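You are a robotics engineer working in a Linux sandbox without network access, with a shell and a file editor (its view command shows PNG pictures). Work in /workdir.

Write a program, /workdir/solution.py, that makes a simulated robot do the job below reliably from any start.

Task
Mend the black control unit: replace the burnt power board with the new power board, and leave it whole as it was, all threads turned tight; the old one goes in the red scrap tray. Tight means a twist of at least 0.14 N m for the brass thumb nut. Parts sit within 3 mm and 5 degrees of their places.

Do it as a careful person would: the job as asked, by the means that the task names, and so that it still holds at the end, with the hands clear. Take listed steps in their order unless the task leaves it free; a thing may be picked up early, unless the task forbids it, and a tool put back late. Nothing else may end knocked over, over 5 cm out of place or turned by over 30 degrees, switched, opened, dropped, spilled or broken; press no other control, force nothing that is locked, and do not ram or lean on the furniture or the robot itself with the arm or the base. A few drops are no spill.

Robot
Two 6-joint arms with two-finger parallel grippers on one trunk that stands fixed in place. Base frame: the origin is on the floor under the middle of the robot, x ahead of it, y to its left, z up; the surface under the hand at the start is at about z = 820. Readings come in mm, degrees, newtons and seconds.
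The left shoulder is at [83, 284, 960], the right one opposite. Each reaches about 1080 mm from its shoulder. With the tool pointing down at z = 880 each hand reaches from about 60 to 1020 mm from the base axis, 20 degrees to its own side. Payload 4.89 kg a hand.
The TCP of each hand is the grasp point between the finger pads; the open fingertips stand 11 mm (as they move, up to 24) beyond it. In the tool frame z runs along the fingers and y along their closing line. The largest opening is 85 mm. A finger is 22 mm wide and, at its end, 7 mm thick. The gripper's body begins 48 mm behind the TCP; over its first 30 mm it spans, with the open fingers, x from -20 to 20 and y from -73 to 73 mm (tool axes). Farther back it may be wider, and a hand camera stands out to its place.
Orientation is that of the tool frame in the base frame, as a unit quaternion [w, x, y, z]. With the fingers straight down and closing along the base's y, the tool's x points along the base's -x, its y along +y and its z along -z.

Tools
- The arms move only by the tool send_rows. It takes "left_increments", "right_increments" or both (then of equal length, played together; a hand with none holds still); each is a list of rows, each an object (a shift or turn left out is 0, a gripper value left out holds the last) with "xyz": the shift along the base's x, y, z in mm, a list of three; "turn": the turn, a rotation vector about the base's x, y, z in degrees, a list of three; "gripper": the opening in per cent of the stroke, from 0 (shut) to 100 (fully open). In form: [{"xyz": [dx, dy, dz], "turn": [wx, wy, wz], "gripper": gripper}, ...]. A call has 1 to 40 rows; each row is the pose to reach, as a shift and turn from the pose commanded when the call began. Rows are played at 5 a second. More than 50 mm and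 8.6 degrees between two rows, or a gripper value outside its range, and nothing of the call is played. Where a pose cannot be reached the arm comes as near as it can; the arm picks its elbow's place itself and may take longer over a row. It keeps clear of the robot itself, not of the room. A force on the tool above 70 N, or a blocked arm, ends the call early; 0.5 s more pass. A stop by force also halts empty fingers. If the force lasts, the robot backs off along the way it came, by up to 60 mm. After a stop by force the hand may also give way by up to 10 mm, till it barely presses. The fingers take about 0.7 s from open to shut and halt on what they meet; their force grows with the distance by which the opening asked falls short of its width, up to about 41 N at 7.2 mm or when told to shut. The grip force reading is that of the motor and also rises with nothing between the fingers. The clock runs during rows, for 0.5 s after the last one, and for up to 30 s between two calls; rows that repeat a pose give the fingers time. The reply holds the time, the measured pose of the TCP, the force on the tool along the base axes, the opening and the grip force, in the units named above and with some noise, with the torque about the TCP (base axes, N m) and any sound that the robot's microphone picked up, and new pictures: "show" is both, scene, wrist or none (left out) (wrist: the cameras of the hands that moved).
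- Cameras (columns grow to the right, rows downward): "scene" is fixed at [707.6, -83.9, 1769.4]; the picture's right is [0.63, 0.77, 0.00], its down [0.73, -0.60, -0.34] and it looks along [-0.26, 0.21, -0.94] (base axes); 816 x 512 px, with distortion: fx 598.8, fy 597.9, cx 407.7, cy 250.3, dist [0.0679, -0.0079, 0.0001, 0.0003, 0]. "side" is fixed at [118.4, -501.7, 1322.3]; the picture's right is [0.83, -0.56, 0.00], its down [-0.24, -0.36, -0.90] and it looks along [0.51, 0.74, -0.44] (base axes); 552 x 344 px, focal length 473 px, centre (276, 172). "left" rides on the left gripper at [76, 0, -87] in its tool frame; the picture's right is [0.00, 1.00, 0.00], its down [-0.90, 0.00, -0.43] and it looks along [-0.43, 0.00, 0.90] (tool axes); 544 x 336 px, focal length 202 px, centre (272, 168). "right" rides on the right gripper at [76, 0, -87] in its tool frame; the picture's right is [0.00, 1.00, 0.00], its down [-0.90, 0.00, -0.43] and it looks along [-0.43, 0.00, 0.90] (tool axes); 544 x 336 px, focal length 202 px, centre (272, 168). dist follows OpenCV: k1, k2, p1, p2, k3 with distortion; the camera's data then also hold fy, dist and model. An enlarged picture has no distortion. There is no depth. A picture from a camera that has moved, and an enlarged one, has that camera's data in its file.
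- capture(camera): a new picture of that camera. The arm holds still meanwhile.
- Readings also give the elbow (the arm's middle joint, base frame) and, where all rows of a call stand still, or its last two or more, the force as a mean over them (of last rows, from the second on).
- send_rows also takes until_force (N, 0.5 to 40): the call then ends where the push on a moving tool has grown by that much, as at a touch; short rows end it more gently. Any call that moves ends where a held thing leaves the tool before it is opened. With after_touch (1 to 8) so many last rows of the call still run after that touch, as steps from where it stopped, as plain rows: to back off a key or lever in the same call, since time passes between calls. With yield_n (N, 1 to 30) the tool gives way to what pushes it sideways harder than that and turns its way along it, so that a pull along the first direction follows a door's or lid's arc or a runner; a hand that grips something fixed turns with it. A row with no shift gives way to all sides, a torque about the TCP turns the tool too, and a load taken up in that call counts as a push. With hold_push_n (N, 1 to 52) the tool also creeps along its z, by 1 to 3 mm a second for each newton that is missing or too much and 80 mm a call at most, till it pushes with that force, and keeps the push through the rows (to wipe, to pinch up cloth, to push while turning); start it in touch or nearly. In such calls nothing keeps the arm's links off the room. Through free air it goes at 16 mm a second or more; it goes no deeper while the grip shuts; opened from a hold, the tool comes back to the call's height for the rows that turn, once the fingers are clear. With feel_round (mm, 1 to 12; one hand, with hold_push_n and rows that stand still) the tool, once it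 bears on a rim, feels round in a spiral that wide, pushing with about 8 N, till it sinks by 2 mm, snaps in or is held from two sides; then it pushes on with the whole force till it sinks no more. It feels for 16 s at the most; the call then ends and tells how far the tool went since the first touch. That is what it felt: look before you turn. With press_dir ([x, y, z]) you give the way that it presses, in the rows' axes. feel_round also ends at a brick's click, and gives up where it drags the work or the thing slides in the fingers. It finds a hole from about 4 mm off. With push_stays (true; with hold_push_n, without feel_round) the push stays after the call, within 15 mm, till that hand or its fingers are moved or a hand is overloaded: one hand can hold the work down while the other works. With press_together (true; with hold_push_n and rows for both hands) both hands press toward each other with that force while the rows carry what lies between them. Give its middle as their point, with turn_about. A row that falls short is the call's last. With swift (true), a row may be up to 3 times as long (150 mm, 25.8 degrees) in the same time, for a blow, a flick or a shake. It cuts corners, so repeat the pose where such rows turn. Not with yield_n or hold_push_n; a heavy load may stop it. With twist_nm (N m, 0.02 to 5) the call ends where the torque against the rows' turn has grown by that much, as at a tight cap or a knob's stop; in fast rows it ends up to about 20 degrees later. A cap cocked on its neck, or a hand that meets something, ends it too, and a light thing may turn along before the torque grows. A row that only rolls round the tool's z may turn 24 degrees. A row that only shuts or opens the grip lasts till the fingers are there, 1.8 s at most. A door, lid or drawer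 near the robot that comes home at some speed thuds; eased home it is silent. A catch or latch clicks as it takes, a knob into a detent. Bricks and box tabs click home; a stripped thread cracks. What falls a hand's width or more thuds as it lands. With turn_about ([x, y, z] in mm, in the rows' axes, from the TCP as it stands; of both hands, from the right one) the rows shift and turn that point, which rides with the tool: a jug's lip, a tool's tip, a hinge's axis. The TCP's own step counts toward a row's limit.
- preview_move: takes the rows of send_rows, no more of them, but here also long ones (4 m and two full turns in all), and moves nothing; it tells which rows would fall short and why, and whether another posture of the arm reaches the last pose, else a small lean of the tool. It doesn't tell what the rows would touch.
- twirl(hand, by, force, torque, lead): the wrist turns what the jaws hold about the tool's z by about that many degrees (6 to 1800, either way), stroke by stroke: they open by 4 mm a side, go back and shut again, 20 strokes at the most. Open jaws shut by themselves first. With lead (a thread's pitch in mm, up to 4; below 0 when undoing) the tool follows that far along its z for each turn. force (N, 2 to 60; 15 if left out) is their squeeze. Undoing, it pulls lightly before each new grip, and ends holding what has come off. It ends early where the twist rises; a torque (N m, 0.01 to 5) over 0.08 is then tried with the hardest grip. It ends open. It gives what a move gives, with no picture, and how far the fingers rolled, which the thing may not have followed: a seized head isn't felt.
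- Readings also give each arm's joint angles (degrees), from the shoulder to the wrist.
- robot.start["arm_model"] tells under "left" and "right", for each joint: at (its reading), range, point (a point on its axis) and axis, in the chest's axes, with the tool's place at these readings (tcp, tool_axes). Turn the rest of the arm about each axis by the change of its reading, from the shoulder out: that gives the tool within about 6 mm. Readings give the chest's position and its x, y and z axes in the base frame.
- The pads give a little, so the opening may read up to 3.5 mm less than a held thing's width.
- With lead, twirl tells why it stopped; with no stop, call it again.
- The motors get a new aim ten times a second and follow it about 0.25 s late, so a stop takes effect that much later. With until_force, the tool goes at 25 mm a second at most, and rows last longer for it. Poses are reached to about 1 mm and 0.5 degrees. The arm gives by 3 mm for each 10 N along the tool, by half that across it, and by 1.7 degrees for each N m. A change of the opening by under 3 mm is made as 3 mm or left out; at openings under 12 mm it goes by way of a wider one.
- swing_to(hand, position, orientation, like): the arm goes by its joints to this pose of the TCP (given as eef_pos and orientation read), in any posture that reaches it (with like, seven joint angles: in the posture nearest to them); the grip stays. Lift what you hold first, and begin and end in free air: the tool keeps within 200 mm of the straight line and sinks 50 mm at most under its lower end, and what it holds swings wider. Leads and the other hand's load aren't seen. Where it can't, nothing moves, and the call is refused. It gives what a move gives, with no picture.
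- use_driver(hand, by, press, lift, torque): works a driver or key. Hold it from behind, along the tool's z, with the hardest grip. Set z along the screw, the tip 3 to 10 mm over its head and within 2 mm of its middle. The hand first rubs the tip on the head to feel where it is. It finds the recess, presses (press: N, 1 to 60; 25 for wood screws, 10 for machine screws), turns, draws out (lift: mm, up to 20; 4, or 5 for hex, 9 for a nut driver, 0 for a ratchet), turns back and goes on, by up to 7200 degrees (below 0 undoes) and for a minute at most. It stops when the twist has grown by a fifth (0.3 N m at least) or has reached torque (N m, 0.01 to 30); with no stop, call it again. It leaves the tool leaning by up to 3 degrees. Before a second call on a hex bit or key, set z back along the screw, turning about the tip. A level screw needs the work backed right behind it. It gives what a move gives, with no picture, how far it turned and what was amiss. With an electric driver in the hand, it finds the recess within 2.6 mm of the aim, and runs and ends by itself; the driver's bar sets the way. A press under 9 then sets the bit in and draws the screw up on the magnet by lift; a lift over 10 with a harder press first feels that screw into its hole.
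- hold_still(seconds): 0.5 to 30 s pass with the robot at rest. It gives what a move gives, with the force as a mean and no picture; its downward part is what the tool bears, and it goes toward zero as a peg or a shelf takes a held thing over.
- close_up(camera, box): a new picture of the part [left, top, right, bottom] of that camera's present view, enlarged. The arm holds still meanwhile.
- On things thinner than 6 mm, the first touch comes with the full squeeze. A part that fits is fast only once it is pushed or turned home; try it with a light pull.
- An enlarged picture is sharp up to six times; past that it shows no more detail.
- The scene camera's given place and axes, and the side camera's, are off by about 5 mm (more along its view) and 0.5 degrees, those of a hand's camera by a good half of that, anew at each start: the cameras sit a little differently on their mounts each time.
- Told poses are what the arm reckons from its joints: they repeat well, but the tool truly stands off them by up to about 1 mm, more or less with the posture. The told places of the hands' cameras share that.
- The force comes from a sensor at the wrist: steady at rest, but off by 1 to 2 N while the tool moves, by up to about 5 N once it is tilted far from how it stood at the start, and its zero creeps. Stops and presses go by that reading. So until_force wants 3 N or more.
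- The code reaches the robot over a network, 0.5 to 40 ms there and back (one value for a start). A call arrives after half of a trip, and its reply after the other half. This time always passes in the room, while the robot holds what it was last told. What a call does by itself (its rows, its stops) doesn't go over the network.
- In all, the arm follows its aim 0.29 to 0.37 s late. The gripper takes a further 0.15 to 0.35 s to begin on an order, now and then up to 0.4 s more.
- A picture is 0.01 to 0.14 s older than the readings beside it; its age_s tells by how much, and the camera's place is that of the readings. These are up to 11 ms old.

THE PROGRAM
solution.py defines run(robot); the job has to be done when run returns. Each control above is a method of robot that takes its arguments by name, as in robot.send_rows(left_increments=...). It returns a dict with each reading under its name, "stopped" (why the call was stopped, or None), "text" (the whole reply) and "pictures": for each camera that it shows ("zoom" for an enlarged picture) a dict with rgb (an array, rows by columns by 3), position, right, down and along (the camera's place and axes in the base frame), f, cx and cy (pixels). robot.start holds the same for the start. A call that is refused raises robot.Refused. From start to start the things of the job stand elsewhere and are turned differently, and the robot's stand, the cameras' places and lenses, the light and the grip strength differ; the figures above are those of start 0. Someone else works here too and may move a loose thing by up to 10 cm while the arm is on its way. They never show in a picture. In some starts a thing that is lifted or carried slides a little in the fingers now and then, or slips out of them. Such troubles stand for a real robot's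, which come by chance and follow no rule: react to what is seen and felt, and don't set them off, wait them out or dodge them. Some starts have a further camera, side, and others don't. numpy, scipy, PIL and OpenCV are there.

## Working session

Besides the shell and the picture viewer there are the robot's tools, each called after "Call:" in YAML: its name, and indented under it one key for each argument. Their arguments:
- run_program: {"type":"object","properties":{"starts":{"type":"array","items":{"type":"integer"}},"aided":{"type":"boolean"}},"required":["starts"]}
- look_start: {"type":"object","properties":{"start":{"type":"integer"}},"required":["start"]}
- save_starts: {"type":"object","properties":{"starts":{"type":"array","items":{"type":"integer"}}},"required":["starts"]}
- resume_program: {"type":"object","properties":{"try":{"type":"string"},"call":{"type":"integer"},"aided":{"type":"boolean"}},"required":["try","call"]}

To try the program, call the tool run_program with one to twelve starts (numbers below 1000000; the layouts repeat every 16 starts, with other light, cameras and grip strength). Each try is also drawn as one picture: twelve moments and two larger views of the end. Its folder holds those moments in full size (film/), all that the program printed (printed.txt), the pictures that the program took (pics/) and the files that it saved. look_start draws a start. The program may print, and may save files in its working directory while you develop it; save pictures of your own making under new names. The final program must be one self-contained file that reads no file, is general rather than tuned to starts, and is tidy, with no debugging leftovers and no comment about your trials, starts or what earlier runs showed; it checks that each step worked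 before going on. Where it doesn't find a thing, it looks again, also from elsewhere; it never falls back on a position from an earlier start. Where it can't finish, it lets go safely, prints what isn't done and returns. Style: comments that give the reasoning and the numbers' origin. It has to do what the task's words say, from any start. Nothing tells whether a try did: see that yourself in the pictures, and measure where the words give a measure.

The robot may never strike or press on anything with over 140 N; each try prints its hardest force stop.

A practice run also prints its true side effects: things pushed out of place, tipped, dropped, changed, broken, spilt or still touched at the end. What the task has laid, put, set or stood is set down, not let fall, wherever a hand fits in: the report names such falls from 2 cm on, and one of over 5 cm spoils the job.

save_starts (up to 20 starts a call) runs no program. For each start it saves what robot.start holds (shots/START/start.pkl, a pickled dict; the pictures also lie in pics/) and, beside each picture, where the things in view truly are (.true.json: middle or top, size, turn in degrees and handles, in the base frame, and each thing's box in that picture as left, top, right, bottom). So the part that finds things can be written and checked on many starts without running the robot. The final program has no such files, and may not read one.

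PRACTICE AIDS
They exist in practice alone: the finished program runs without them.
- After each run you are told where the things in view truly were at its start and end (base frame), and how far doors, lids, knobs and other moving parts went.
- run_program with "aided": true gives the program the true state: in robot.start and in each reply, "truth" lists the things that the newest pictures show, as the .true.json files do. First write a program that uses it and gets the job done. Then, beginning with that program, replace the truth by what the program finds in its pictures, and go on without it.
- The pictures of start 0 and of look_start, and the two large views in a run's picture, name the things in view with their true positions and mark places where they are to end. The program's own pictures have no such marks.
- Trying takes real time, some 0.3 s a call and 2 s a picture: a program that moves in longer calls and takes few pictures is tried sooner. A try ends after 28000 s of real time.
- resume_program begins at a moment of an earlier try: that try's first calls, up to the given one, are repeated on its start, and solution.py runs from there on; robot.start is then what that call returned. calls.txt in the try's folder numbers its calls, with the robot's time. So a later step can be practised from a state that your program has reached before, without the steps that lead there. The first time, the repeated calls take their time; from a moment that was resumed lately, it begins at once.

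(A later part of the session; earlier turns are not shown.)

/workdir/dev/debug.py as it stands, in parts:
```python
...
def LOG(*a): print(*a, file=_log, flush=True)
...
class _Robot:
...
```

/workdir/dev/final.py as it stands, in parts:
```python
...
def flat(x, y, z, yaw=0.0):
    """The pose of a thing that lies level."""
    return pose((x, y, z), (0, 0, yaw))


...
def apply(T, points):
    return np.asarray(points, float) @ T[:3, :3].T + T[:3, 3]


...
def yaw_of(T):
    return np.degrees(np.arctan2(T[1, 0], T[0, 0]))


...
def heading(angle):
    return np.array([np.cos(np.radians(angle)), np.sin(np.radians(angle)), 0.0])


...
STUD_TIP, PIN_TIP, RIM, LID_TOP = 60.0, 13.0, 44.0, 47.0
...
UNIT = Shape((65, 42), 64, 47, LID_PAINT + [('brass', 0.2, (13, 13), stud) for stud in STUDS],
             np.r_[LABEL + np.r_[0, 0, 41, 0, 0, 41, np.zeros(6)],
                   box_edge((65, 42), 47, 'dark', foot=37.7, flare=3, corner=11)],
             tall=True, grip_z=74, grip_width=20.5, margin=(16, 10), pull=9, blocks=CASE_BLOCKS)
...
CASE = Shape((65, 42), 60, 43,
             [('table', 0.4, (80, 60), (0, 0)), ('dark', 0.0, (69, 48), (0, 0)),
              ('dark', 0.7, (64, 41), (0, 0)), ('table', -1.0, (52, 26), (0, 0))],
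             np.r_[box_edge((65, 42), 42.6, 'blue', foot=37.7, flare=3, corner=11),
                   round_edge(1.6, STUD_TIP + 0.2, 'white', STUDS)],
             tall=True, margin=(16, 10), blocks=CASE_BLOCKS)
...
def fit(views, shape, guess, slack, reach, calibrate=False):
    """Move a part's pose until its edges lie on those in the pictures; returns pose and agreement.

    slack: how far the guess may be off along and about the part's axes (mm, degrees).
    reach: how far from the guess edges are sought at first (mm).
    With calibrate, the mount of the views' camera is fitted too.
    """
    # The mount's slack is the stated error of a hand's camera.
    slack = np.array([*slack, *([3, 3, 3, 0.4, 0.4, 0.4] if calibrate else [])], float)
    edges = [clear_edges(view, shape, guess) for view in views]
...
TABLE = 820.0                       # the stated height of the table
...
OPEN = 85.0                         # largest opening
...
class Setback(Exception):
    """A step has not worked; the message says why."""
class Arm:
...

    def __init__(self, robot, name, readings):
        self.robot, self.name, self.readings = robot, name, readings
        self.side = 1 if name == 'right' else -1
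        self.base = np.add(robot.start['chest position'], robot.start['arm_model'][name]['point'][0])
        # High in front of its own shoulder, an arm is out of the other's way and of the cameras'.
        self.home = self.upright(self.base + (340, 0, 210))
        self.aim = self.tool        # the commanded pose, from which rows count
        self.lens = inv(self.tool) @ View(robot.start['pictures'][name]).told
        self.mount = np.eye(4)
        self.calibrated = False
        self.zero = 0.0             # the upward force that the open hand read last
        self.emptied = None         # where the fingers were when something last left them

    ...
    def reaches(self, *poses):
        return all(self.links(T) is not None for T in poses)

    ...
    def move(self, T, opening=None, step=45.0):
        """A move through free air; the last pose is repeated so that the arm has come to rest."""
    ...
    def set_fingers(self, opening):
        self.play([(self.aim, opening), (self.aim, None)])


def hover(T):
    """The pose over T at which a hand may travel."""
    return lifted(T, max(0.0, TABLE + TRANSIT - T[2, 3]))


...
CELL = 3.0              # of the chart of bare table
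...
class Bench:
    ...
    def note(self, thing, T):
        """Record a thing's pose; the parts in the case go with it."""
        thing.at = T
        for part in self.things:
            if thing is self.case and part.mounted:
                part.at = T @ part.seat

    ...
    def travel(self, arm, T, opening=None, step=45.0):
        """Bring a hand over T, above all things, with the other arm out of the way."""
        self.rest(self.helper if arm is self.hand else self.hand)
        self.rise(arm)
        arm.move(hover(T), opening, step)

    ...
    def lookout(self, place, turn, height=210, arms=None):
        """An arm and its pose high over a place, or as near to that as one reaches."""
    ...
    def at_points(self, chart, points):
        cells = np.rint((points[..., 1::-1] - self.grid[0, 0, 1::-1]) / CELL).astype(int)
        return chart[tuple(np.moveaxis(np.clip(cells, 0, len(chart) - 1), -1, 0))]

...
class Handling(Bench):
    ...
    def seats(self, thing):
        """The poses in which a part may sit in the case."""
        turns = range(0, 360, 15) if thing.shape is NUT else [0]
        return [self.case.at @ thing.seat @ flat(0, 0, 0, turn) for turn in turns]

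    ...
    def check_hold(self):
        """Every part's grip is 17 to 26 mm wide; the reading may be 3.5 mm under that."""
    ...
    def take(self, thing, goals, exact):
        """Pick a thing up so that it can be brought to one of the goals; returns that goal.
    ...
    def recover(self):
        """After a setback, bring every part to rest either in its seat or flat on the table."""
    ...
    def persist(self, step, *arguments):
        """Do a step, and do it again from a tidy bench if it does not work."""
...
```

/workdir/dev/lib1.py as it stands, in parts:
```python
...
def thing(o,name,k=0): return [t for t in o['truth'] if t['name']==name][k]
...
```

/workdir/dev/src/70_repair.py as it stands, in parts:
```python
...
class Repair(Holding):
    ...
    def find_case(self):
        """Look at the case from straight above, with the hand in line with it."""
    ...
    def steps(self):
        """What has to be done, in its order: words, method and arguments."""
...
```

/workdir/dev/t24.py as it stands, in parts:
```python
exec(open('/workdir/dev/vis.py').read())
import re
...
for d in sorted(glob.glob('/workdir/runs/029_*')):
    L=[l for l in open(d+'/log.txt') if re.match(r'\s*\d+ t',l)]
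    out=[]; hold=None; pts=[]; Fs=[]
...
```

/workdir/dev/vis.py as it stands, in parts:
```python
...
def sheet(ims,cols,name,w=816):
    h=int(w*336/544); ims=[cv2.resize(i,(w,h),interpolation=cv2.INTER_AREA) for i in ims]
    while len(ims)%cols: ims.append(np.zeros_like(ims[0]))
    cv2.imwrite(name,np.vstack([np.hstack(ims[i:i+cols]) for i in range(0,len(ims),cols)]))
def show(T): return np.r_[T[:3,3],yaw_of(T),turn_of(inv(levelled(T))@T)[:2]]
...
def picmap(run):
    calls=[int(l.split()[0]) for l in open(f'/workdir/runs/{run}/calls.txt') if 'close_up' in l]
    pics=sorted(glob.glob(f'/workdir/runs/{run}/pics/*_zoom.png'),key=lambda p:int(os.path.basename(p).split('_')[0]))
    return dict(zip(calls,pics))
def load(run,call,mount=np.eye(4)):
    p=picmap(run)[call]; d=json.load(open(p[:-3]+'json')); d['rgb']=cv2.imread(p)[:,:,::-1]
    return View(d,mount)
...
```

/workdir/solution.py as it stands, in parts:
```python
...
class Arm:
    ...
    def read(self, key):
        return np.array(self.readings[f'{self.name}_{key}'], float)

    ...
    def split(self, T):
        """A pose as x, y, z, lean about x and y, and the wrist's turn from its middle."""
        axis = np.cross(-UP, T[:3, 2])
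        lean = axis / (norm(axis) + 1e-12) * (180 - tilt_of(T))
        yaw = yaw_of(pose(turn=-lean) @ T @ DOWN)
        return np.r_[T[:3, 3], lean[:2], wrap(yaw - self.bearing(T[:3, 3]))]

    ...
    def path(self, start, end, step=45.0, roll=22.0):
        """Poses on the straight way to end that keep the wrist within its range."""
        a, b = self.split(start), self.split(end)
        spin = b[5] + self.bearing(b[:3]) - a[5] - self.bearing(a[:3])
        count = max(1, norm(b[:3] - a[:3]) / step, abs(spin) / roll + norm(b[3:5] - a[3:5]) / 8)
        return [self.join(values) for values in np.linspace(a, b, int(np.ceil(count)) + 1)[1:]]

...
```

View /workdir/dev/a.png

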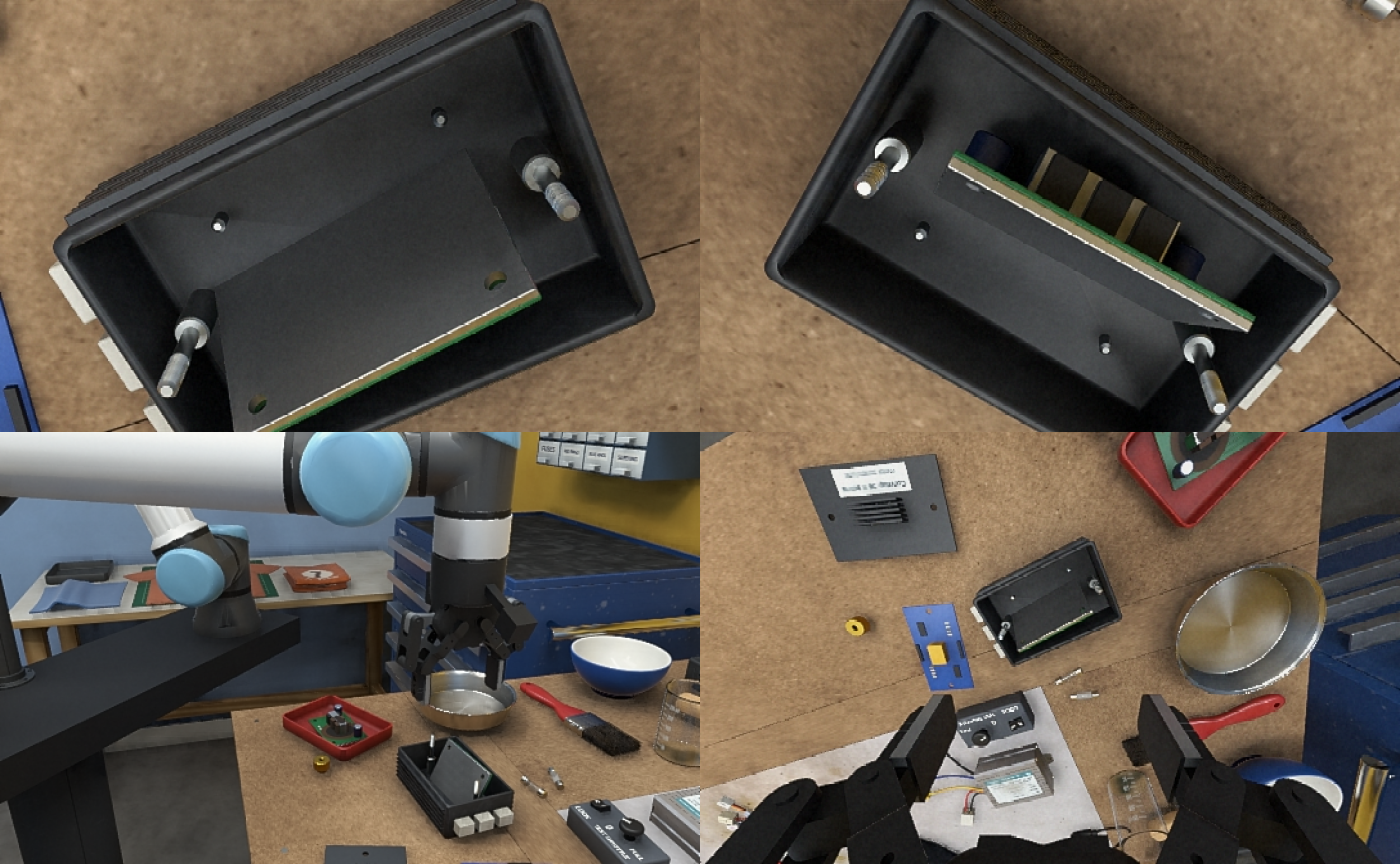

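```bash
cd /workdir/dev; cat > state.py <<'E'

# ---- state dump / restore for resumed tries ----
import zlib as _zl, base64 as _b64
_states = {}
def dump_state(rep, tag):
    start = dict(rep.robot.start); start['pictures'] = {k: {**v, 'rgb': np.asarray(v['rgb']).shape} for k, v in start['pictures'].items()}
    s = dict(tag=tag, call=_n['call'], start={k: v for k, v in start.items() if k != 'truth'},
             things=[dict(at=t.at, mounted=t.mounted, berth=t.berth) for t in rep.things], unit=rep.case.shape is UNIT,
             bare=np.packbits(rep.bare), specks=np.packbits(rep.specks), origin=rep.origin, stray=rep.things.index(rep.stray) if rep.stray else None,
             readings={k: v for k, v in rep.hand.readings.items() if k not in ('pictures', 'text', 'truth')},
             arms={n: dict(mount=a.mount, calibrated=a.calibrated, aim=a.aim) for n, a in rep.arms.items()})
    _states[_n['call']] = _zl.compress(_pk.dumps(s)); _pk.dump(_states, open('states.pkl', 'wb')); LOG('STATE', _n['call'], tag)
def restore_state(robot, blob):
    s = _pk.loads(_zl.decompress(_b64.b64decode(blob))); start = s['start']
    for v in start['pictures'].values(): v['rgb'] = np.zeros(v['rgb'], np.uint8)
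    robot.start = start; rep = Repair(robot); _n['call'] = s['call']
    for t, d in zip(rep.things, s['things']): t.at, t.mounted, t.berth = d['at'], d['mounted'], d['berth']
    rep.case.shape = UNIT if s['unit'] else CASE; rep.origin = s['origin']; rep.stray = None if s['stray'] is None else rep.things[s['stray']]
    rep.bare, rep.specks = (np.unpackbits(s[k])[:rep.bare.size].reshape(rep.bare.shape).astype(bool) for k in ('bare', 'specks'))
    rep.hand.readings.update(s['readings'])
    for n, a in rep.arms.items(): a.mount, a.calibrated, a.aim = (s['arms'][n][k] for k in ('mount', 'calibrated', 'aim'))
    return rep
def drop_test(rep, thing, rng, lo, hi):
    """Take a part, let it fall near the case, photograph, then recover."""
    done = []
    def step():
        if done: return
        rep.find_case(); goal = rep.take(thing, rep.seats(thing), True); arm, grip = rep.load.arm, rep.load.grip
        for _ in range(200):
            d = rng.uniform(lo, hi); T = goal @ flat(*(d * heading(rng.uniform(0, 360))), rng.normal(0, .4 * d))
            outer = apply(T, list(itertools.product((-thing.shape.half[0], 0, thing.shape.half[0]), (-thing.shape.half[1], 0, thing.shape.half[1]), [0])))
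            ok = rep.at_points(distance_transform_edt(rep.bare, CELL), outer).min() > 25
            if ok and arm.reaches(hover(T @ grip)): break
        rep.travel(arm, T @ grip, step=30); rep.check_hold(); arm.set_fingers(32); arm.set_fingers(0); done.append(1)
        LOG('DROP', _n['call'], thing.name, show(inv(rep.case.at) @ T)[[0, 1, 3]])
        rep.load, rep.stray = None, thing; rep.note(thing, flat(*T[:2, 3], TABLE, yaw_of(T)))
        rep.travel(*rep.lookout((T[:3, 3] + goal[:3, 3]) / 2, 0, 170), OPEN)
        rep.robot.close_up(camera=rep.hand.name, box=[122, 20, 422, 205]); LOG('SHOT', _n['call'], thing.name)
        arm.move(arm.aim); dump_state(rep, 'dropped ' + thing.name)
        raise Setback('dropped')
    rep.persist(step)
E
cat > x_drop.py <<'E'
ATTEMPTS = 4
def run(robot):
    rep = Repair(_Robot(robot)); rng = np.random.default_rng(int(np.asarray(robot.start['pictures']['scene']['rgb']).sum()))
    try:
        for words, *step in rep.steps()[:8]:
            rep.persist(*step)
        dump_state(rep, 'scrapped')
        for _ in range(7): drop_test(rep, rep.new, rng, 10, 95)
        for _ in range(7):
            if not rep.new.mounted: rep.persist(rep.fit_loose, rep.new, PIN_TIP)
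            drop_test(rep, rep.lid, rng, 10, 120)
    except (Setback, robot.Refused) as e:
        print('Stopped', e)
E
sh build.sh "dev/state.py dev/x_drop.py"; sed -n 1p build.sh
```

```text
1941 solution.py
cd /workdir; cat dev/src/*.py > dev/final.py; if [ "$1" = final ]; then cp dev/final.py solution.py; else cat dev/final.py dev/debug.py $1 > solution.py; fi; python -c "import solution" && wc -l solution.py
```

Call:
run_program:
  starts: [202,209,213,215,200,211,5,7,9,11]

```text
start 202: the program ran to its end; ended at 709 s after 537 calls; force stops 0; side effects: none; picture: runs/031_start202/film.png
truly, at the start (base frame, mm): control unit case middle [594.0, -71.0, 850.0], turned -16.0 degrees; new power board middle [446.0, -11.0, 831.0], turned 151.0 degrees; control unit lid middle [587.0, -70.0, 870.0], turned -16.0 degrees; brass thumb nut middle [537.0, -55.0, 875.0], turned -16.0 degrees; brass thumb nut middle [637.0, -84.0, 875.0], turned -16.0 degrees; ctl scrap top [502.0, 99.0, 824.0], turned -45.0 degrees; steel parts dish middle [608.0, 184.0, 841.0], turned -45.0 degrees; soft paint brush middle [750.0, 255.0, 828.0], turned -37.0 degrees; wash bowl middle [788.0, 392.0, 854.0], turned -45.0 degrees; red scrap tray middle [502.0, 99.0, 831.0], turned -45.0 degrees; smoky glass fuse middle [770.0, 79.0, 825.0], turned -59.0 degrees; lab beaker middle [898.0, 233.0, 867.0], turned -45.0 degrees; clear glass fuse middle [751.0, 46.0, 825.0], turned -33.0 degrees; power lock switch middle [830.0, 8.0, 853.0], turned to -13.0 degrees (shut -13.0, open 13.0); scrubbing brush middle [923.0, 336.0, 837.0], turned -25.0 degrees; throttle knob middle [865.0, -26.0, 860.0], turned to 0.0 degrees (shut 0.0, open 230.0)
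truly, at the end (base frame, mm): control unit case middle [593.0, -72.0, 850.0], turned -16.0 degrees; new power board middle [601.0, -73.0, 861.0], turned 15.0 degrees; control unit lid middle [755.0, -108.0, 829.0], turned -15.0 degrees; blue logic board middle [754.0, -242.0, 827.0], turned -30.0 degrees; brass thumb nut middle [691.0, 102.0, 828.0], turned 35.0 degrees; brass thumb nut middle [650.0, -186.0, 828.0], turned -18.0 degrees; burnt power board middle [502.0, 99.0, 835.0], turned -27.0 degrees; ctl scrap top [502.0, 99.0, 824.0], turned -45.0 degrees
truly, parts that move: power lock switch turns from -13 (shut) to 13 (open) degrees: -13 at the start, -13 to -13 on the way, -13 at the end; throttle knob turns from 0 (shut) to 230 (open) degrees: 0 at the start, 0 to 0 on the way, 0 at the end
Trying again: dropped.
Trying again: the new power board is nowhere to be seen.
Trying again: the new power board is nowhere to be seen.
Stopped the new power board is nowhere to be seen

start 209: the program ran to its end; ended at 717 s after 431 calls; force stops 0; side effects: none; picture: runs/031_start209/film.png
truly, at the start (base frame, mm): control unit case middle [650.0, -72.0, 850.0], turned -35.0 degrees; new power board middle [447.0, -32.0, 831.0], turned 91.0 degrees; control unit lid middle [645.0, -68.0, 870.0], turned -35.0 degrees; brass thumb nut middle [602.0, -39.0, 875.0], turned -35.0 degrees; brass thumb nut middle [687.0, -98.0, 875.0], turned -35.0 degrees; ctl scrap top [467.0, 135.0, 824.0], turned -45.0 degrees; steel parts dish middle [573.0, 219.0, 841.0], turned -45.0 degrees; red scrap tray middle [467.0, 135.0, 831.0], turned -45.0 degrees; soft paint brush middle [714.0, 290.0, 828.0], turned -37.0 degrees; clear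 glass fuse middle [716.0, 82.0, 825.0], turned -33.0 degrees; smoky glass fuse middle [735.0, 115.0, 825.0], turned -59.0 degrees; power lock switch middle [795.0, 44.0, 853.0], turned to -13.0 degrees (shut -13.0, open 13.0); wash bowl middle [753.0, 428.0, 854.0], turned -45.0 degrees; lab beaker middle [863.0, 269.0, 867.0], turned -45.0 degrees; throttle knob middle [829.0, 10.0, 860.0], turned to 0.0 degrees (shut 0.0, open 230.0); test throttle box middle [817.0, 18.0, 834.0], turned -45.0 degrees
truly, at the end (base frame, mm): control unit case middle [649.0, -72.0, 850.0], turned -35.0 degrees; new power board middle [546.0, -147.0, 832.0], turned -6.0 degrees; control unit lid middle [781.0, -171.0, 829.0], turned -30.0 degrees; blue logic board middle [607.0, -196.0, 827.0], turned -45.0 degrees; brass thumb nut middle [534.0, 19.0, 828.0], turned 105.0 degrees; brass thumb nut middle [778.0, -51.0, 828.0], turned -22.0 degrees; burnt power board middle [466.0, 135.0, 835.0], turned -27.0 degrees; ctl scrap top [467.0, 135.0, 824.0], turned -45.0 degrees; steel parts dish middle [573.0, 219.0, 841.0], turned -45.0 degrees
truly, parts that move: power lock switch turns from -13 (shut) to 13 (open) degrees: -13 at the start, -13 to -13 on the way, -13 at the end; throttle knob turns from 0 (shut) to 230 (open) degrees: 0 at the start, 0 to 0 on the way, 0 at the end
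Trying again: the lid is not in the fingers.
Trying again: dropped.
Trying again: the new power board is nowhere to be seen.
Trying again: the new power board is nowhere to be seen.
Stopped the new power board is nowhere to be seen

start 213: the program ran to its end; ended at 715 s after 514 calls; force stops 0; side effects: none; picture: runs/031_start213/film.png
truly, at the start (base frame, mm): control unit case middle [579.0, -96.0, 850.0], turned -7.0 degrees; new power board middle [703.0, -22.0, 831.0], turned -77.0 degrees; control unit lid middle [572.0, -95.0, 870.0], turned -7.0 degrees; brass thumb nut middle [521.0, -89.0, 875.0], turned -7.0 degrees; brass thumb nut middle [624.0, -102.0, 875.0], turned -7.0 degrees; ctl scrap top [413.0, 5.0, 824.0], turned -45.0 degrees; steel parts dish middle [608.0, 184.0, 841.0], turned -45.0 degrees; red scrap tray middle [413.0, 5.0, 831.0], turned -45.0 degrees; soft paint brush middle [750.0, 255.0, 828.0], turned -37.0 degrees; clear glass fuse middle [751.0, 46.0, 825.0], turned -33.0 degrees; smoky glass fuse middle [770.0, 79.0, 825.0], turned -59.0 degrees; wash bowl middle [788.0, 392.0, 854.0], turned -45.0 degrees
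truly, at the end (base frame, mm): control unit case middle [580.0, -96.0, 850.0], turned -7.0 degrees; new power board middle [568.0, -102.0, 854.0], turned 19.0 degrees; control unit lid middle [739.0, -146.0, 829.0], turned -75.0 degrees; blue logic board middle [579.0, 42.0, 827.0], turned 0.0 degrees; brass thumb nut middle [470.0, 81.0, 828.0], turned 7.0 degrees; brass thumb nut middle [637.0, -210.0, 828.0], turned -26.0 degrees; burnt power board middle [413.0, 6.0, 835.0], turned -27.0 degrees; ctl scrap top [413.0, 5.0, 824.0], turned -45.0 degrees
truly, parts that move: power lock switch turns from -13 (shut) to 13 (open) degrees: -13 at the start, -13 to -13 on the way, -13 at the end; throttle knob turns from 0 (shut) to 230 (open) degrees: 0 at the start, 0 to 0 on the way, 0 at the end
Trying again: dropped.
Trying again: the new power board is nowhere to be seen.
Trying again: the new power board is nowhere to be seen.
Stopped the new power board is nowhere to be seen

start 215: the program ran to its end; ended at 713 s after 632 calls; force stops 0; side effects: none; picture: runs/031_start215/film.png
truly, at the start (base frame, mm): control unit case middle [694.0, -164.0, 850.0], turned -108.0 degrees; new power board middle [598.0, -33.0, 831.0], turned -126.0 degrees; control unit lid middle [696.0, -158.0, 870.0], turned -108.0 degrees; brass thumb nut middle [711.0, -108.0, 875.0], turned -108.0 degrees; brass thumb nut middle [680.0, -207.0, 875.0], turned -108.0 degrees; ctl scrap top [482.0, 52.0, 824.0], turned -54.0 degrees; steel parts dish middle [608.0, 184.0, 841.0], turned -45.0 degrees; red scrap tray middle [482.0, 52.0, 831.0], turned -54.0 degrees; clear glass fuse middle [751.0, 46.0, 825.0], turned -33.0 degrees; smoky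 glass fuse middle [770.0, 79.0, 825.0], turned -59.0 degrees; soft paint brush middle [750.0, 255.0, 828.0], turned -37.0 degrees; power lock switch middle [830.0, 8.0, 853.0], turned to -13.0 degrees (shut -13.0, open 13.0)
truly, at the end (base frame, mm): control unit case middle [693.0, -164.0, 850.0], turned -108.0 degrees; new power board middle [714.0, -62.0, 854.0], turned -108.0 degrees; control unit lid middle [770.0, -313.0, 829.0], turned -166.0 degrees; blue logic board middle [837.0, -170.0, 827.0], turned -105.0 degrees; brass thumb nut middle [753.0, -33.0, 828.0], turned -158.0 degrees; brass thumb nut middle [599.0, -144.0, 828.0], turned -140.0 degrees; burnt power board middle [483.0, 52.0, 835.0], turned -72.0 degrees; ctl scrap top [482.0, 52.0, 824.0], turned -54.0 degrees
truly, parts that move: power lock switch turns from -13 (shut) to 13 (open) degrees: -13 at the start, -13 to -13 on the way, -13 at the end; throttle knob turns from 0 (shut) to 230 (open) degrees: 0 at the start, 0 to 0 on the way, 0 at the end
Trying again: dropped.
Trying again: the new power board is nowhere to be seen.
Trying again: the new power board is nowhere to be seen.
Stopped the new power board is nowhere to be seen

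start 200: the program ran to its end; ended at 471 s after 276 calls; force stops 0; side effects: none; picture: runs/031_start200/film.png
truly, at the start (base frame, mm): control unit case middle [787.0, -122.0, 850.0], turned -15.0 degrees; new power board middle [616.0, -53.0, 831.0], turned 6.0 degrees; control unit lid middle [781.0, -120.0, 870.0], turned -15.0 degrees; brass thumb nut middle [731.0, -107.0, 875.0], turned -15.0 degrees; brass thumb nut middle [831.0, -134.0, 875.0], turned -15.0 degrees; ctl scrap top [459.0, 58.0, 824.0], turned -45.0 degrees; steel parts dish middle [608.0, 184.0, 841.0], turned -45.0 degrees; red scrap tray middle [459.0, 58.0, 831.0], turned -45.0 degrees; soft paint brush middle [750.0, 255.0, 828.0], turned -37.0 degrees; clear glass fuse middle [751.0, 46.0, 825.0], turned -33.0 degrees; smoky glass fuse middle [770.0, 79.0, 825.0], turned -59.0 degrees; power lock switch middle [830.0, 8.0, 853.0], turned to -13.0 degrees (shut -13.0, open 13.0); wash bowl middle [788.0, 392.0, 854.0], turned -45.0 degrees
truly, at the end (base frame, mm): control unit case middle [785.0, -128.0, 850.0], turned -14.0 degrees; new power board middle [780.0, -130.0, 847.0], turned 2.0 degrees; control unit lid middle [914.0, -242.0, 829.0], turned -30.0 degrees; blue logic board middle [725.0, -252.0, 827.0], turned -30.0 degrees; brass thumb nut middle [646.0, -135.0, 828.0], turned 123.0 degrees; brass thumb nut middle [823.0, -324.0, 828.0], turned -101.0 degrees; burnt power board middle [458.0, 58.0, 835.0], turned -28.0 degrees; ctl scrap top [459.0, 58.0, 824.0], turned -45.0 degrees; throttle knob middle [865.0, -26.0, 860.0], turned to 0.0 degrees (shut 0.0, open 230.0); test throttle box middle [852.0, -18.0, 834.0], turned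 -45.0 degrees; power lock switch middle [830.0, 8.0, 853.0], turned to -13.0 degrees (shut -13.0, open 13.0); throttle lead middle [940.0, -53.0, 827.0]; clear glass fuse middle [751.0, 46.0, 825.0], turned -33.0 degrees; smoky glass fuse middle [770.0, 79.0, 825.0], turned -59.0 degrees; spare blue output wire middle [1001.0, -40.0, 828.0]; spare motor controller middle [941.0, 49.0, 838.0], turned -45.0 degrees
truly, parts that move: power lock switch turns from -13 (shut) to 13 (open) degrees: -13 at the start, -13 to -13 on the way, -13 at the end; throttle knob turns from 0 (shut) to 230 (open) degrees: 0 at the start, 0 to 0 on the way, 0 at the end
Trying again: dropped.
Trying again: something was in the way of the fingers at the new power board.
Trying again: something was in the way of the fingers at the new power board.
Stopped something was in the way of the fingers at the new power board

start 211: the program ran to its end; ended at 589 s after 318 calls; force stops 0; side effects: none; picture: runs/031_start211/film.png
truly, at the start (base frame, mm): control unit case middle [833.0, -84.0, 850.0], turned -65.0 degrees; new power board middle [786.0, 139.0, 831.0], turned -116.0 degrees; control unit lid middle [830.0, -78.0, 870.0], turned -65.0 degrees; brass thumb nut middle [808.0, -31.0, 875.0], turned -65.0 degrees; brass thumb nut middle [852.0, -125.0, 875.0], turned -65.0 degrees; ctl scrap top [900.0, 89.0, 824.0], turned -92.0 degrees
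truly, at the end (base frame, mm): control unit case middle [831.0, -84.0, 850.0], turned -66.0 degrees; new power board middle [990.0, -237.0, 831.0], turned -88.0 degrees; control unit lid middle [874.0, -368.0, 829.0], turned -105.0 degrees; blue logic board middle [790.0, -249.0, 827.0], turned -106.0 degrees; brass thumb nut middle [795.0, -459.0, 828.0], turned 90.0 degrees; brass thumb nut middle [775.0, 49.0, 828.0], turned -33.0 degrees; burnt power board middle [904.0, 93.0, 835.0], turned -74.0 degrees; ctl scrap top [900.0, 89.0, 824.0], turned -92.0 degrees; red scrap tray middle [900.0, 89.0, 831.0], turned -92.0 degrees; clear glass fuse middle [1064.0, -99.0, 825.0], turned -78.0 degrees; smoky glass fuse middle [1100.0, -89.0, 825.0], turned -104.0 degrees; power lock switch middle [1093.0, -182.0, 853.0], turned to -13.0 degrees (shut -13.0, open 13.0); steel parts dish middle [1060.0, 100.0, 841.0], turned -90.0 degrees; test throttle box middle [1090.0, -215.0, 834.0], turned -90.0 degrees; throttle knob middle [1093.0, -230.0, 860.0], turned to 0.0 degrees (shut 0.0, open 230.0); throttle lead middle [1128.0, -302.0, 827.0]
truly, parts that move: power lock switch turns from -13 (shut) to 13 (open) degrees: -13 at the start, -13 to -13 on the way, -13 at the end; throttle knob turns from 0 (shut) to 230 (open) degrees: 0 at the start, 0 to 0 on the way, 0 at the end
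Trying again: dropped.
Trying again: the new power board is not in the fingers.
Trying again: there is no bare place within reach for the new power board.
Trying again: there is no bare place within reach for the new power board.
Stopped there is no bare place within reach for the new power board

start 5: the program ran to its end; ended at 676 s after 393 calls; force stops 0; side effects: none; picture: runs/031_start5/film.png
truly, at the start (base frame, mm): control unit case middle [579.0, -96.0, 850.0], turned -7.0 degrees; new power board middle [703.0, -21.0, 831.0], turned -77.0 degrees; control unit lid middle [572.0, -95.0, 870.0], turned -7.0 degrees; brass thumb nut middle [521.0, -89.0, 875.0], turned -7.0 degrees; brass thumb nut middle [624.0, -101.0, 875.0], turned -7.0 degrees; ctl scrap top [413.0, 5.0, 824.0], turned -45.0 degrees; steel parts dish middle [608.0, 184.0, 841.0], turned -45.0 degrees; red scrap tray middle [413.0, 5.0, 831.0], turned -45.0 degrees; soft paint brush middle [749.0, 255.0, 828.0], turned -37.0 degrees; clear glass fuse middle [751.0, 47.0, 825.0], turned -33.0 degrees; smoky glass fuse middle [770.0, 79.0, 825.0], turned -59.0 degrees
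truly, at the end (base frame, mm): control unit case middle [579.0, -95.0, 850.0], turned -7.0 degrees; new power board middle [579.0, 24.0, 833.0], turned 13.0 degrees; control unit lid middle [766.0, -138.0, 829.0], turned 15.0 degrees; blue logic board middle [580.0, 46.0, 827.0], turned 12.0 degrees; brass thumb nut middle [478.0, 89.0, 828.0], turned 24.0 degrees; brass thumb nut middle [664.0, -195.0, 828.0], turned -28.0 degrees; burnt power board middle [413.0, 6.0, 835.0], turned -26.0 degrees; ctl scrap top [413.0, 5.0, 824.0], turned -45.0 degrees
truly, parts that move: power lock switch turns from -13 (shut) to 13 (open) degrees: -13 at the start, -13 to -13 on the way, -13 at the end; throttle knob turns from 0 (shut) to 230 (open) degrees: 0 at the start, 0 to 0 on the way, 0 at the end
Trying again: dropped.
Trying again: the new power board is nowhere to be seen.
Trying again: the new power board is nowhere to be seen.
Stopped the new power board is nowhere to be seen

start 7: the program ran to its end; ended at 661 s after 380 calls; force stops 0; side effects: none; picture: runs/031_start7/film.png
truly, at the start (base frame, mm): control unit case middle [694.0, -164.0, 850.0], turned -108.0 degrees; new power board middle [598.0, -33.0, 831.0], turned -126.0 degrees; control unit lid middle [696.0, -158.0, 870.0], turned -108.0 degrees; brass thumb nut middle [711.0, -108.0, 875.0], turned -108.0 degrees; brass thumb nut middle [680.0, -207.0, 875.0], turned -108.0 degrees; ctl scrap top [482.0, 52.0, 824.0], turned -54.0 degrees; steel parts dish middle [608.0, 184.0, 841.0], turned -45.0 degrees; red scrap tray middle [482.0, 52.0, 831.0], turned -54.0 degrees; clear glass fuse middle [751.0, 46.0, 825.0], turned -33.0 degrees; smoky glass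 fuse middle [770.0, 79.0, 825.0], turned -59.0 degrees; soft paint brush middle [750.0, 255.0, 828.0], turned -37.0 degrees; power lock switch middle [830.0, 8.0, 853.0], turned to -13.0 degrees (shut -13.0, open 13.0); throttle knob middle [865.0, -26.0, 860.0], turned to 0.0 degrees (shut 0.0, open 230.0)
truly, at the end (base frame, mm): control unit case middle [692.0, -164.0, 850.0], turned -108.0 degrees; new power board middle [688.0, -170.0, 847.0], turned -124.0 degrees; control unit lid middle [766.0, -312.0, 829.0], turned -165.0 degrees; blue logic board middle [838.0, -168.0, 827.0], turned -105.0 degrees; brass thumb nut middle [749.0, -42.0, 828.0], turned -125.0 degrees; brass thumb nut middle [640.0, -273.0, 828.0], turned -165.0 degrees; burnt power board middle [481.0, 52.0, 835.0], turned -72.0 degrees; ctl scrap top [482.0, 52.0, 824.0], turned -54.0 degrees
truly, parts that move: power lock switch turns from -13 (shut) to 13 (open) degrees: -13 at the start, -13 to -13 on the way, -13 at the end; throttle knob turns from 0 (shut) to 230 (open) degrees: 0 at the start, 0 to 0 on the way, 0 at the end
Trying again: dropped.
Trying again: the new power board is nowhere to be seen.
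Trying again: the new power board is nowhere to be seen.
Stopped the new power board is nowhere to be seen

start 9: the program ran to its end; ended at 699 s after 415 calls; force stops 0; side effects: none; picture: runs/031_start9/film.png
truly, at the start (base frame, mm): control unit case middle [747.0, -153.0, 850.0], turned -106.0 degrees; new power board middle [646.0, -1.0, 831.0], turned 38.0 degrees; control unit lid middle [749.0, -147.0, 870.0], turned -106.0 degrees; brass thumb nut middle [764.0, -97.0, 875.0], turned -106.0 degrees; brass thumb nut middle [735.0, -197.0, 875.0], turned -106.0 degrees; ctl scrap top [735.0, 141.0, 824.0], turned -96.0 degrees; red scrap tray middle [735.0, 141.0, 831.0], turned -96.0 degrees; throttle knob middle [943.0, -180.0, 860.0], turned to 0.0 degrees (shut 0.0, open 230.0)
truly, at the end (base frame, mm): control unit case middle [749.0, -155.0, 850.0], turned -106.0 degrees; new power board middle [874.0, -208.0, 836.0], turned -108.0 degrees; control unit lid middle [712.0, -316.0, 829.0], turned -105.0 degrees; blue logic board middle [847.0, -239.0, 827.0], turned -105.0 degrees; brass thumb nut middle [796.0, -30.0, 828.0], turned -144.0 degrees; brass thumb nut middle [633.0, -213.0, 828.0], turned -117.0 degrees; burnt power board middle [734.0, 140.0, 835.0], turned -78.0 degrees; ctl scrap top [735.0, 141.0, 824.0], turned -96.0 degrees
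truly, parts that move: throttle knob turns from 0 (shut) to 230 (open) degrees: 0 at the start, 0 to 0 on the way, 0 at the end; power lock switch turns from -13 (shut) to 13 (open) degrees: -13 at the start, -13 to -13 on the way, -13 at the end
Trying again: dropped.
Trying again: the new power board is nowhere to be seen.
Trying again: the new power board is nowhere to be seen.
Stopped the new power board is nowhere to be seen

start 11: the program ran to its end; ended at 837 s after 531 calls; force stops 0; side effects: none; picture: runs/031_start11/film.png
truly, at the start (base frame, mm): control unit case middle [635.0, -159.0, 850.0], turned -48.0 degrees; new power board middle [650.0, -23.0, 831.0], turned 128.0 degrees; control unit lid middle [630.0, -154.0, 870.0], turned -48.0 degrees; brass thumb nut middle [596.0, -115.0, 875.0], turned -48.0 degrees; brass thumb nut middle [665.0, -192.0, 875.0], turned -48.0 degrees; ctl scrap top [459.0, 21.0, 824.0], turned 85.0 degrees; steel parts dish middle [608.0, 184.0, 841.0], turned -45.0 degrees; red scrap tray middle [459.0, 21.0, 831.0], turned 85.0 degrees; clear glass fuse middle [751.0, 47.0, 825.0], turned -33.0 degrees; smoky glass fuse middle [770.0, 79.0, 825.0], turned -59.0 degrees; power lock switch middle [830.0, 9.0, 853.0], turned to -13.0 degrees (shut -13.0, open 13.0); soft paint brush middle [749.0, 255.0, 828.0], turned -37.0 degrees; throttle knob middle [865.0, -26.0, 860.0], turned to 0.0 degrees (shut 0.0, open 230.0); test throttle box middle [852.0, -17.0, 834.0], turned -45.0 degrees
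truly, at the end (base frame, mm): control unit case middle [636.0, -157.0, 850.0], turned -48.0 degrees; new power board middle [713.0, -73.0, 833.0], turned -21.0 degrees; control unit lid middle [734.0, -287.0, 829.0], turned -45.0 degrees; blue logic board middle [764.0, -77.0, 827.0], turned -150.0 degrees; brass thumb nut middle [546.0, -20.0, 830.0], turned 114.0 degrees; brass thumb nut middle [782.0, -174.0, 828.0], turned -114.0 degrees; burnt power board middle [459.0, 21.0, 835.0], turned -77.0 degrees; ctl scrap top [459.0, 21.0, 824.0], turned 85.0 degrees
truly, parts that move: power lock switch turns from -13 (shut) to 13 (open) degrees: -13 at the start, -13 to -13 on the way, -13 at the end; throttle knob turns from 0 (shut) to 230 (open) degrees: 0 at the start, 0 to 0 on the way, 0 at the end
Trying again: dropped.
Trying again: dropped.
Trying again: dropped.
Trying again: dropped.
Trying again: the new power board is nowhere to be seen.
Trying again: the new power board is nowhere to be seen.
Stopped the new power board is nowhere to be seen
```

```bash
cd /workdir; cp dev/final_v30.py solution.py; cat > dev/t31.py <<'E'
exec(open('/workdir/dev/vis.py').read())
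ims=[]
for d in sorted(glob.glob(f'/workdir/runs/{sys.argv[1]}_start*')):
    run=os.path.basename(d); m=picmap(run); L_=open(d+'/log.txt').read().split('\n')
    drops=[l for l in L_ if l.startswith('DROP')]; shots=[int(l.split()[1]) for l in L_ if l.startswith('SHOT')]
    for dr,c in zip(drops,shots):
        print(run,dr,c); im=cv2.imread(m[c]); cv2.putText(im,f'{run[9:]}:{c}',(5,25),0,.8,(0,0,255),2); ims.append(im)
sheet(ims,4,'/workdir/dev/a.png',w=400)
E
python dev/t31.py 031
```

```text
031_start11 DROP 210 new power board [-15.12   2.72   4.3 ] 212
031_start11 DROP 265 new power board [-36.12 -24.48 -10.32] 267
031_start11 DROP 301 new power board [-87.44  29.37  29.9 ] 303
031_start11 DROP 357 new power board [ -2.79  74.74 -16.82] 359
031_start200 DROP 211 new power board [-45.27   3.41  33.89] 213
031_start202 DROP 206 new power board [14.68 16.36  0.99] 208
031_start209 DROP 245 new power board [ 37.86 -61.74 -14.71] 247
031_start211 DROP 245 new power board [ 24.06 -21.07  -7.12] 247
031_start213 DROP 213 new power board [-31.75  -9.41  34.74] 215
031_start215 DROP 221 new power board [-78.3    4.98  -8.67] 223
031_start5 DROP 209 new power board [-17.56  23.48  -8.11] 211
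031_start7 DROP 212 new power board [  6.21 -30.12 -24.29] 214
031_start9 DROP 214 new power board [16.18 22.05  1.2 ] 216
```

View /workdir/dev/a.png

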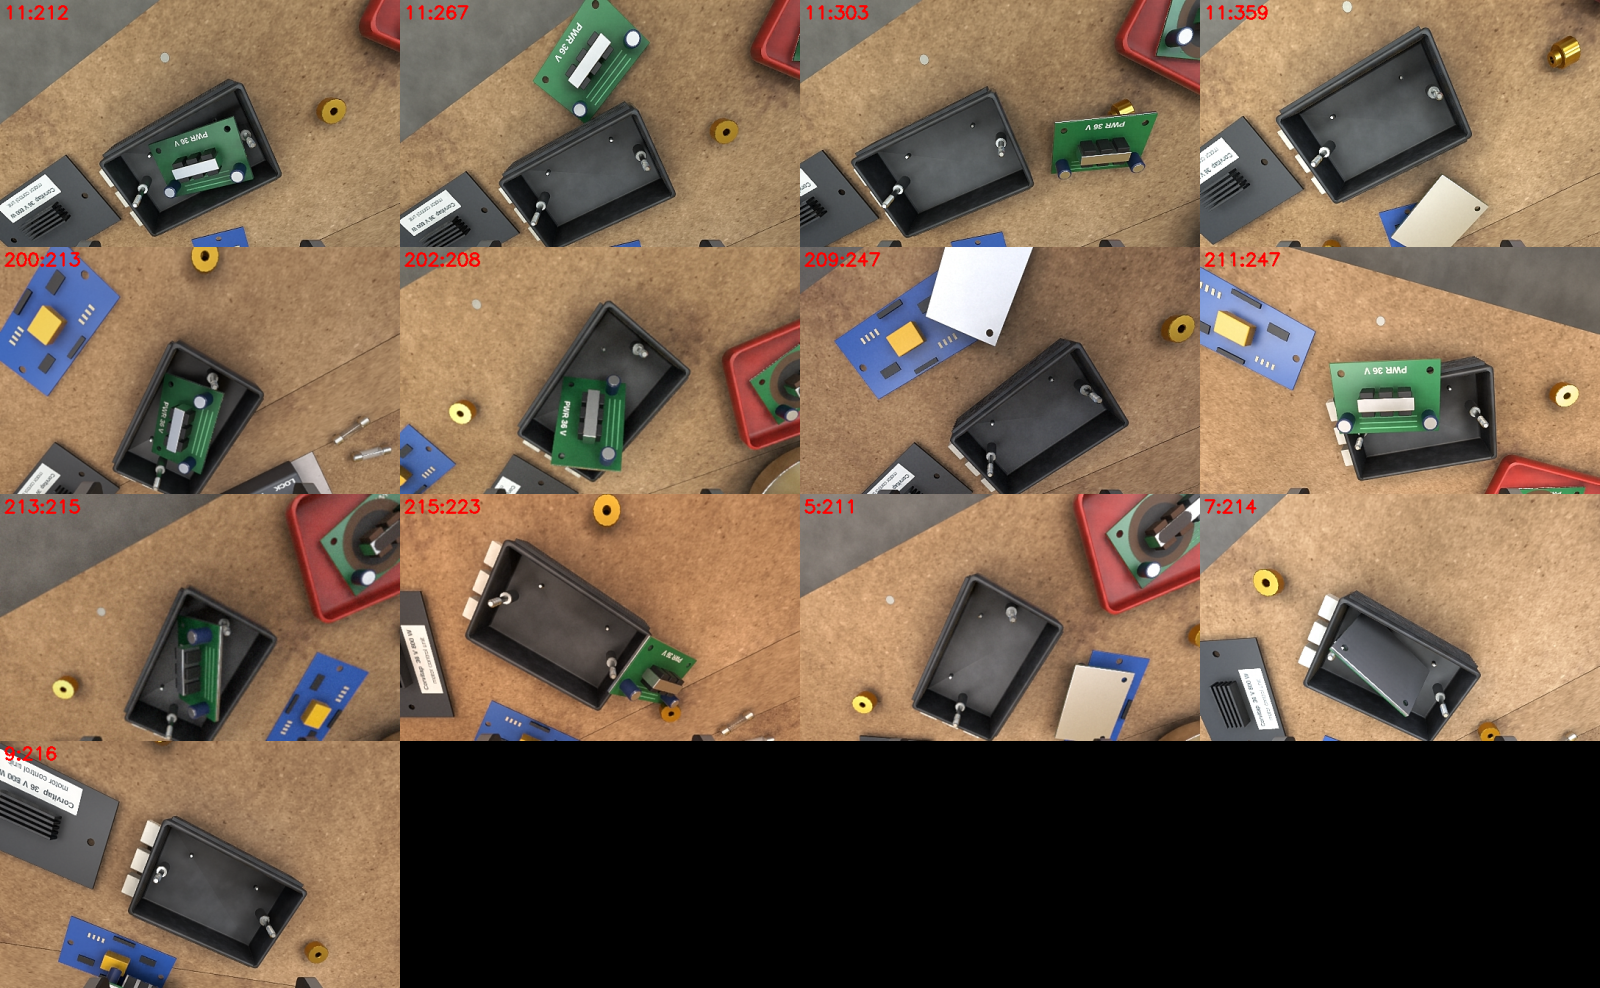

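```bash
cd /workdir/dev; cat > x_drop.py <<'E'
ATTEMPTS = 3
def run(robot):
    rep = Repair(_Robot(robot)); seed = int(np.asarray(robot.start['pictures']['scene']['rgb']).sum()); rng = np.random.default_rng(seed)
    try:
        for words, *step in rep.steps()[:6]:
            rep.persist(*step)
        dump_state(rep, 'lid off')
        if seed % 3:
            for _ in range(6): drop_test(rep, rep.lid, rng, 10, 115)
        rep.persist(rep.remove, rep.logic, rep.unplug)
        dump_state(rep, 'logic off')
        for _ in range(6): drop_test(rep, rep.logic, rng, 10, 105)
    except (Setback, robot.Refused) as e:
        print('Stopped', e)
E
sh build.sh "dev/state.py dev/x_drop.py"
```

```text
1942 solution.py
```

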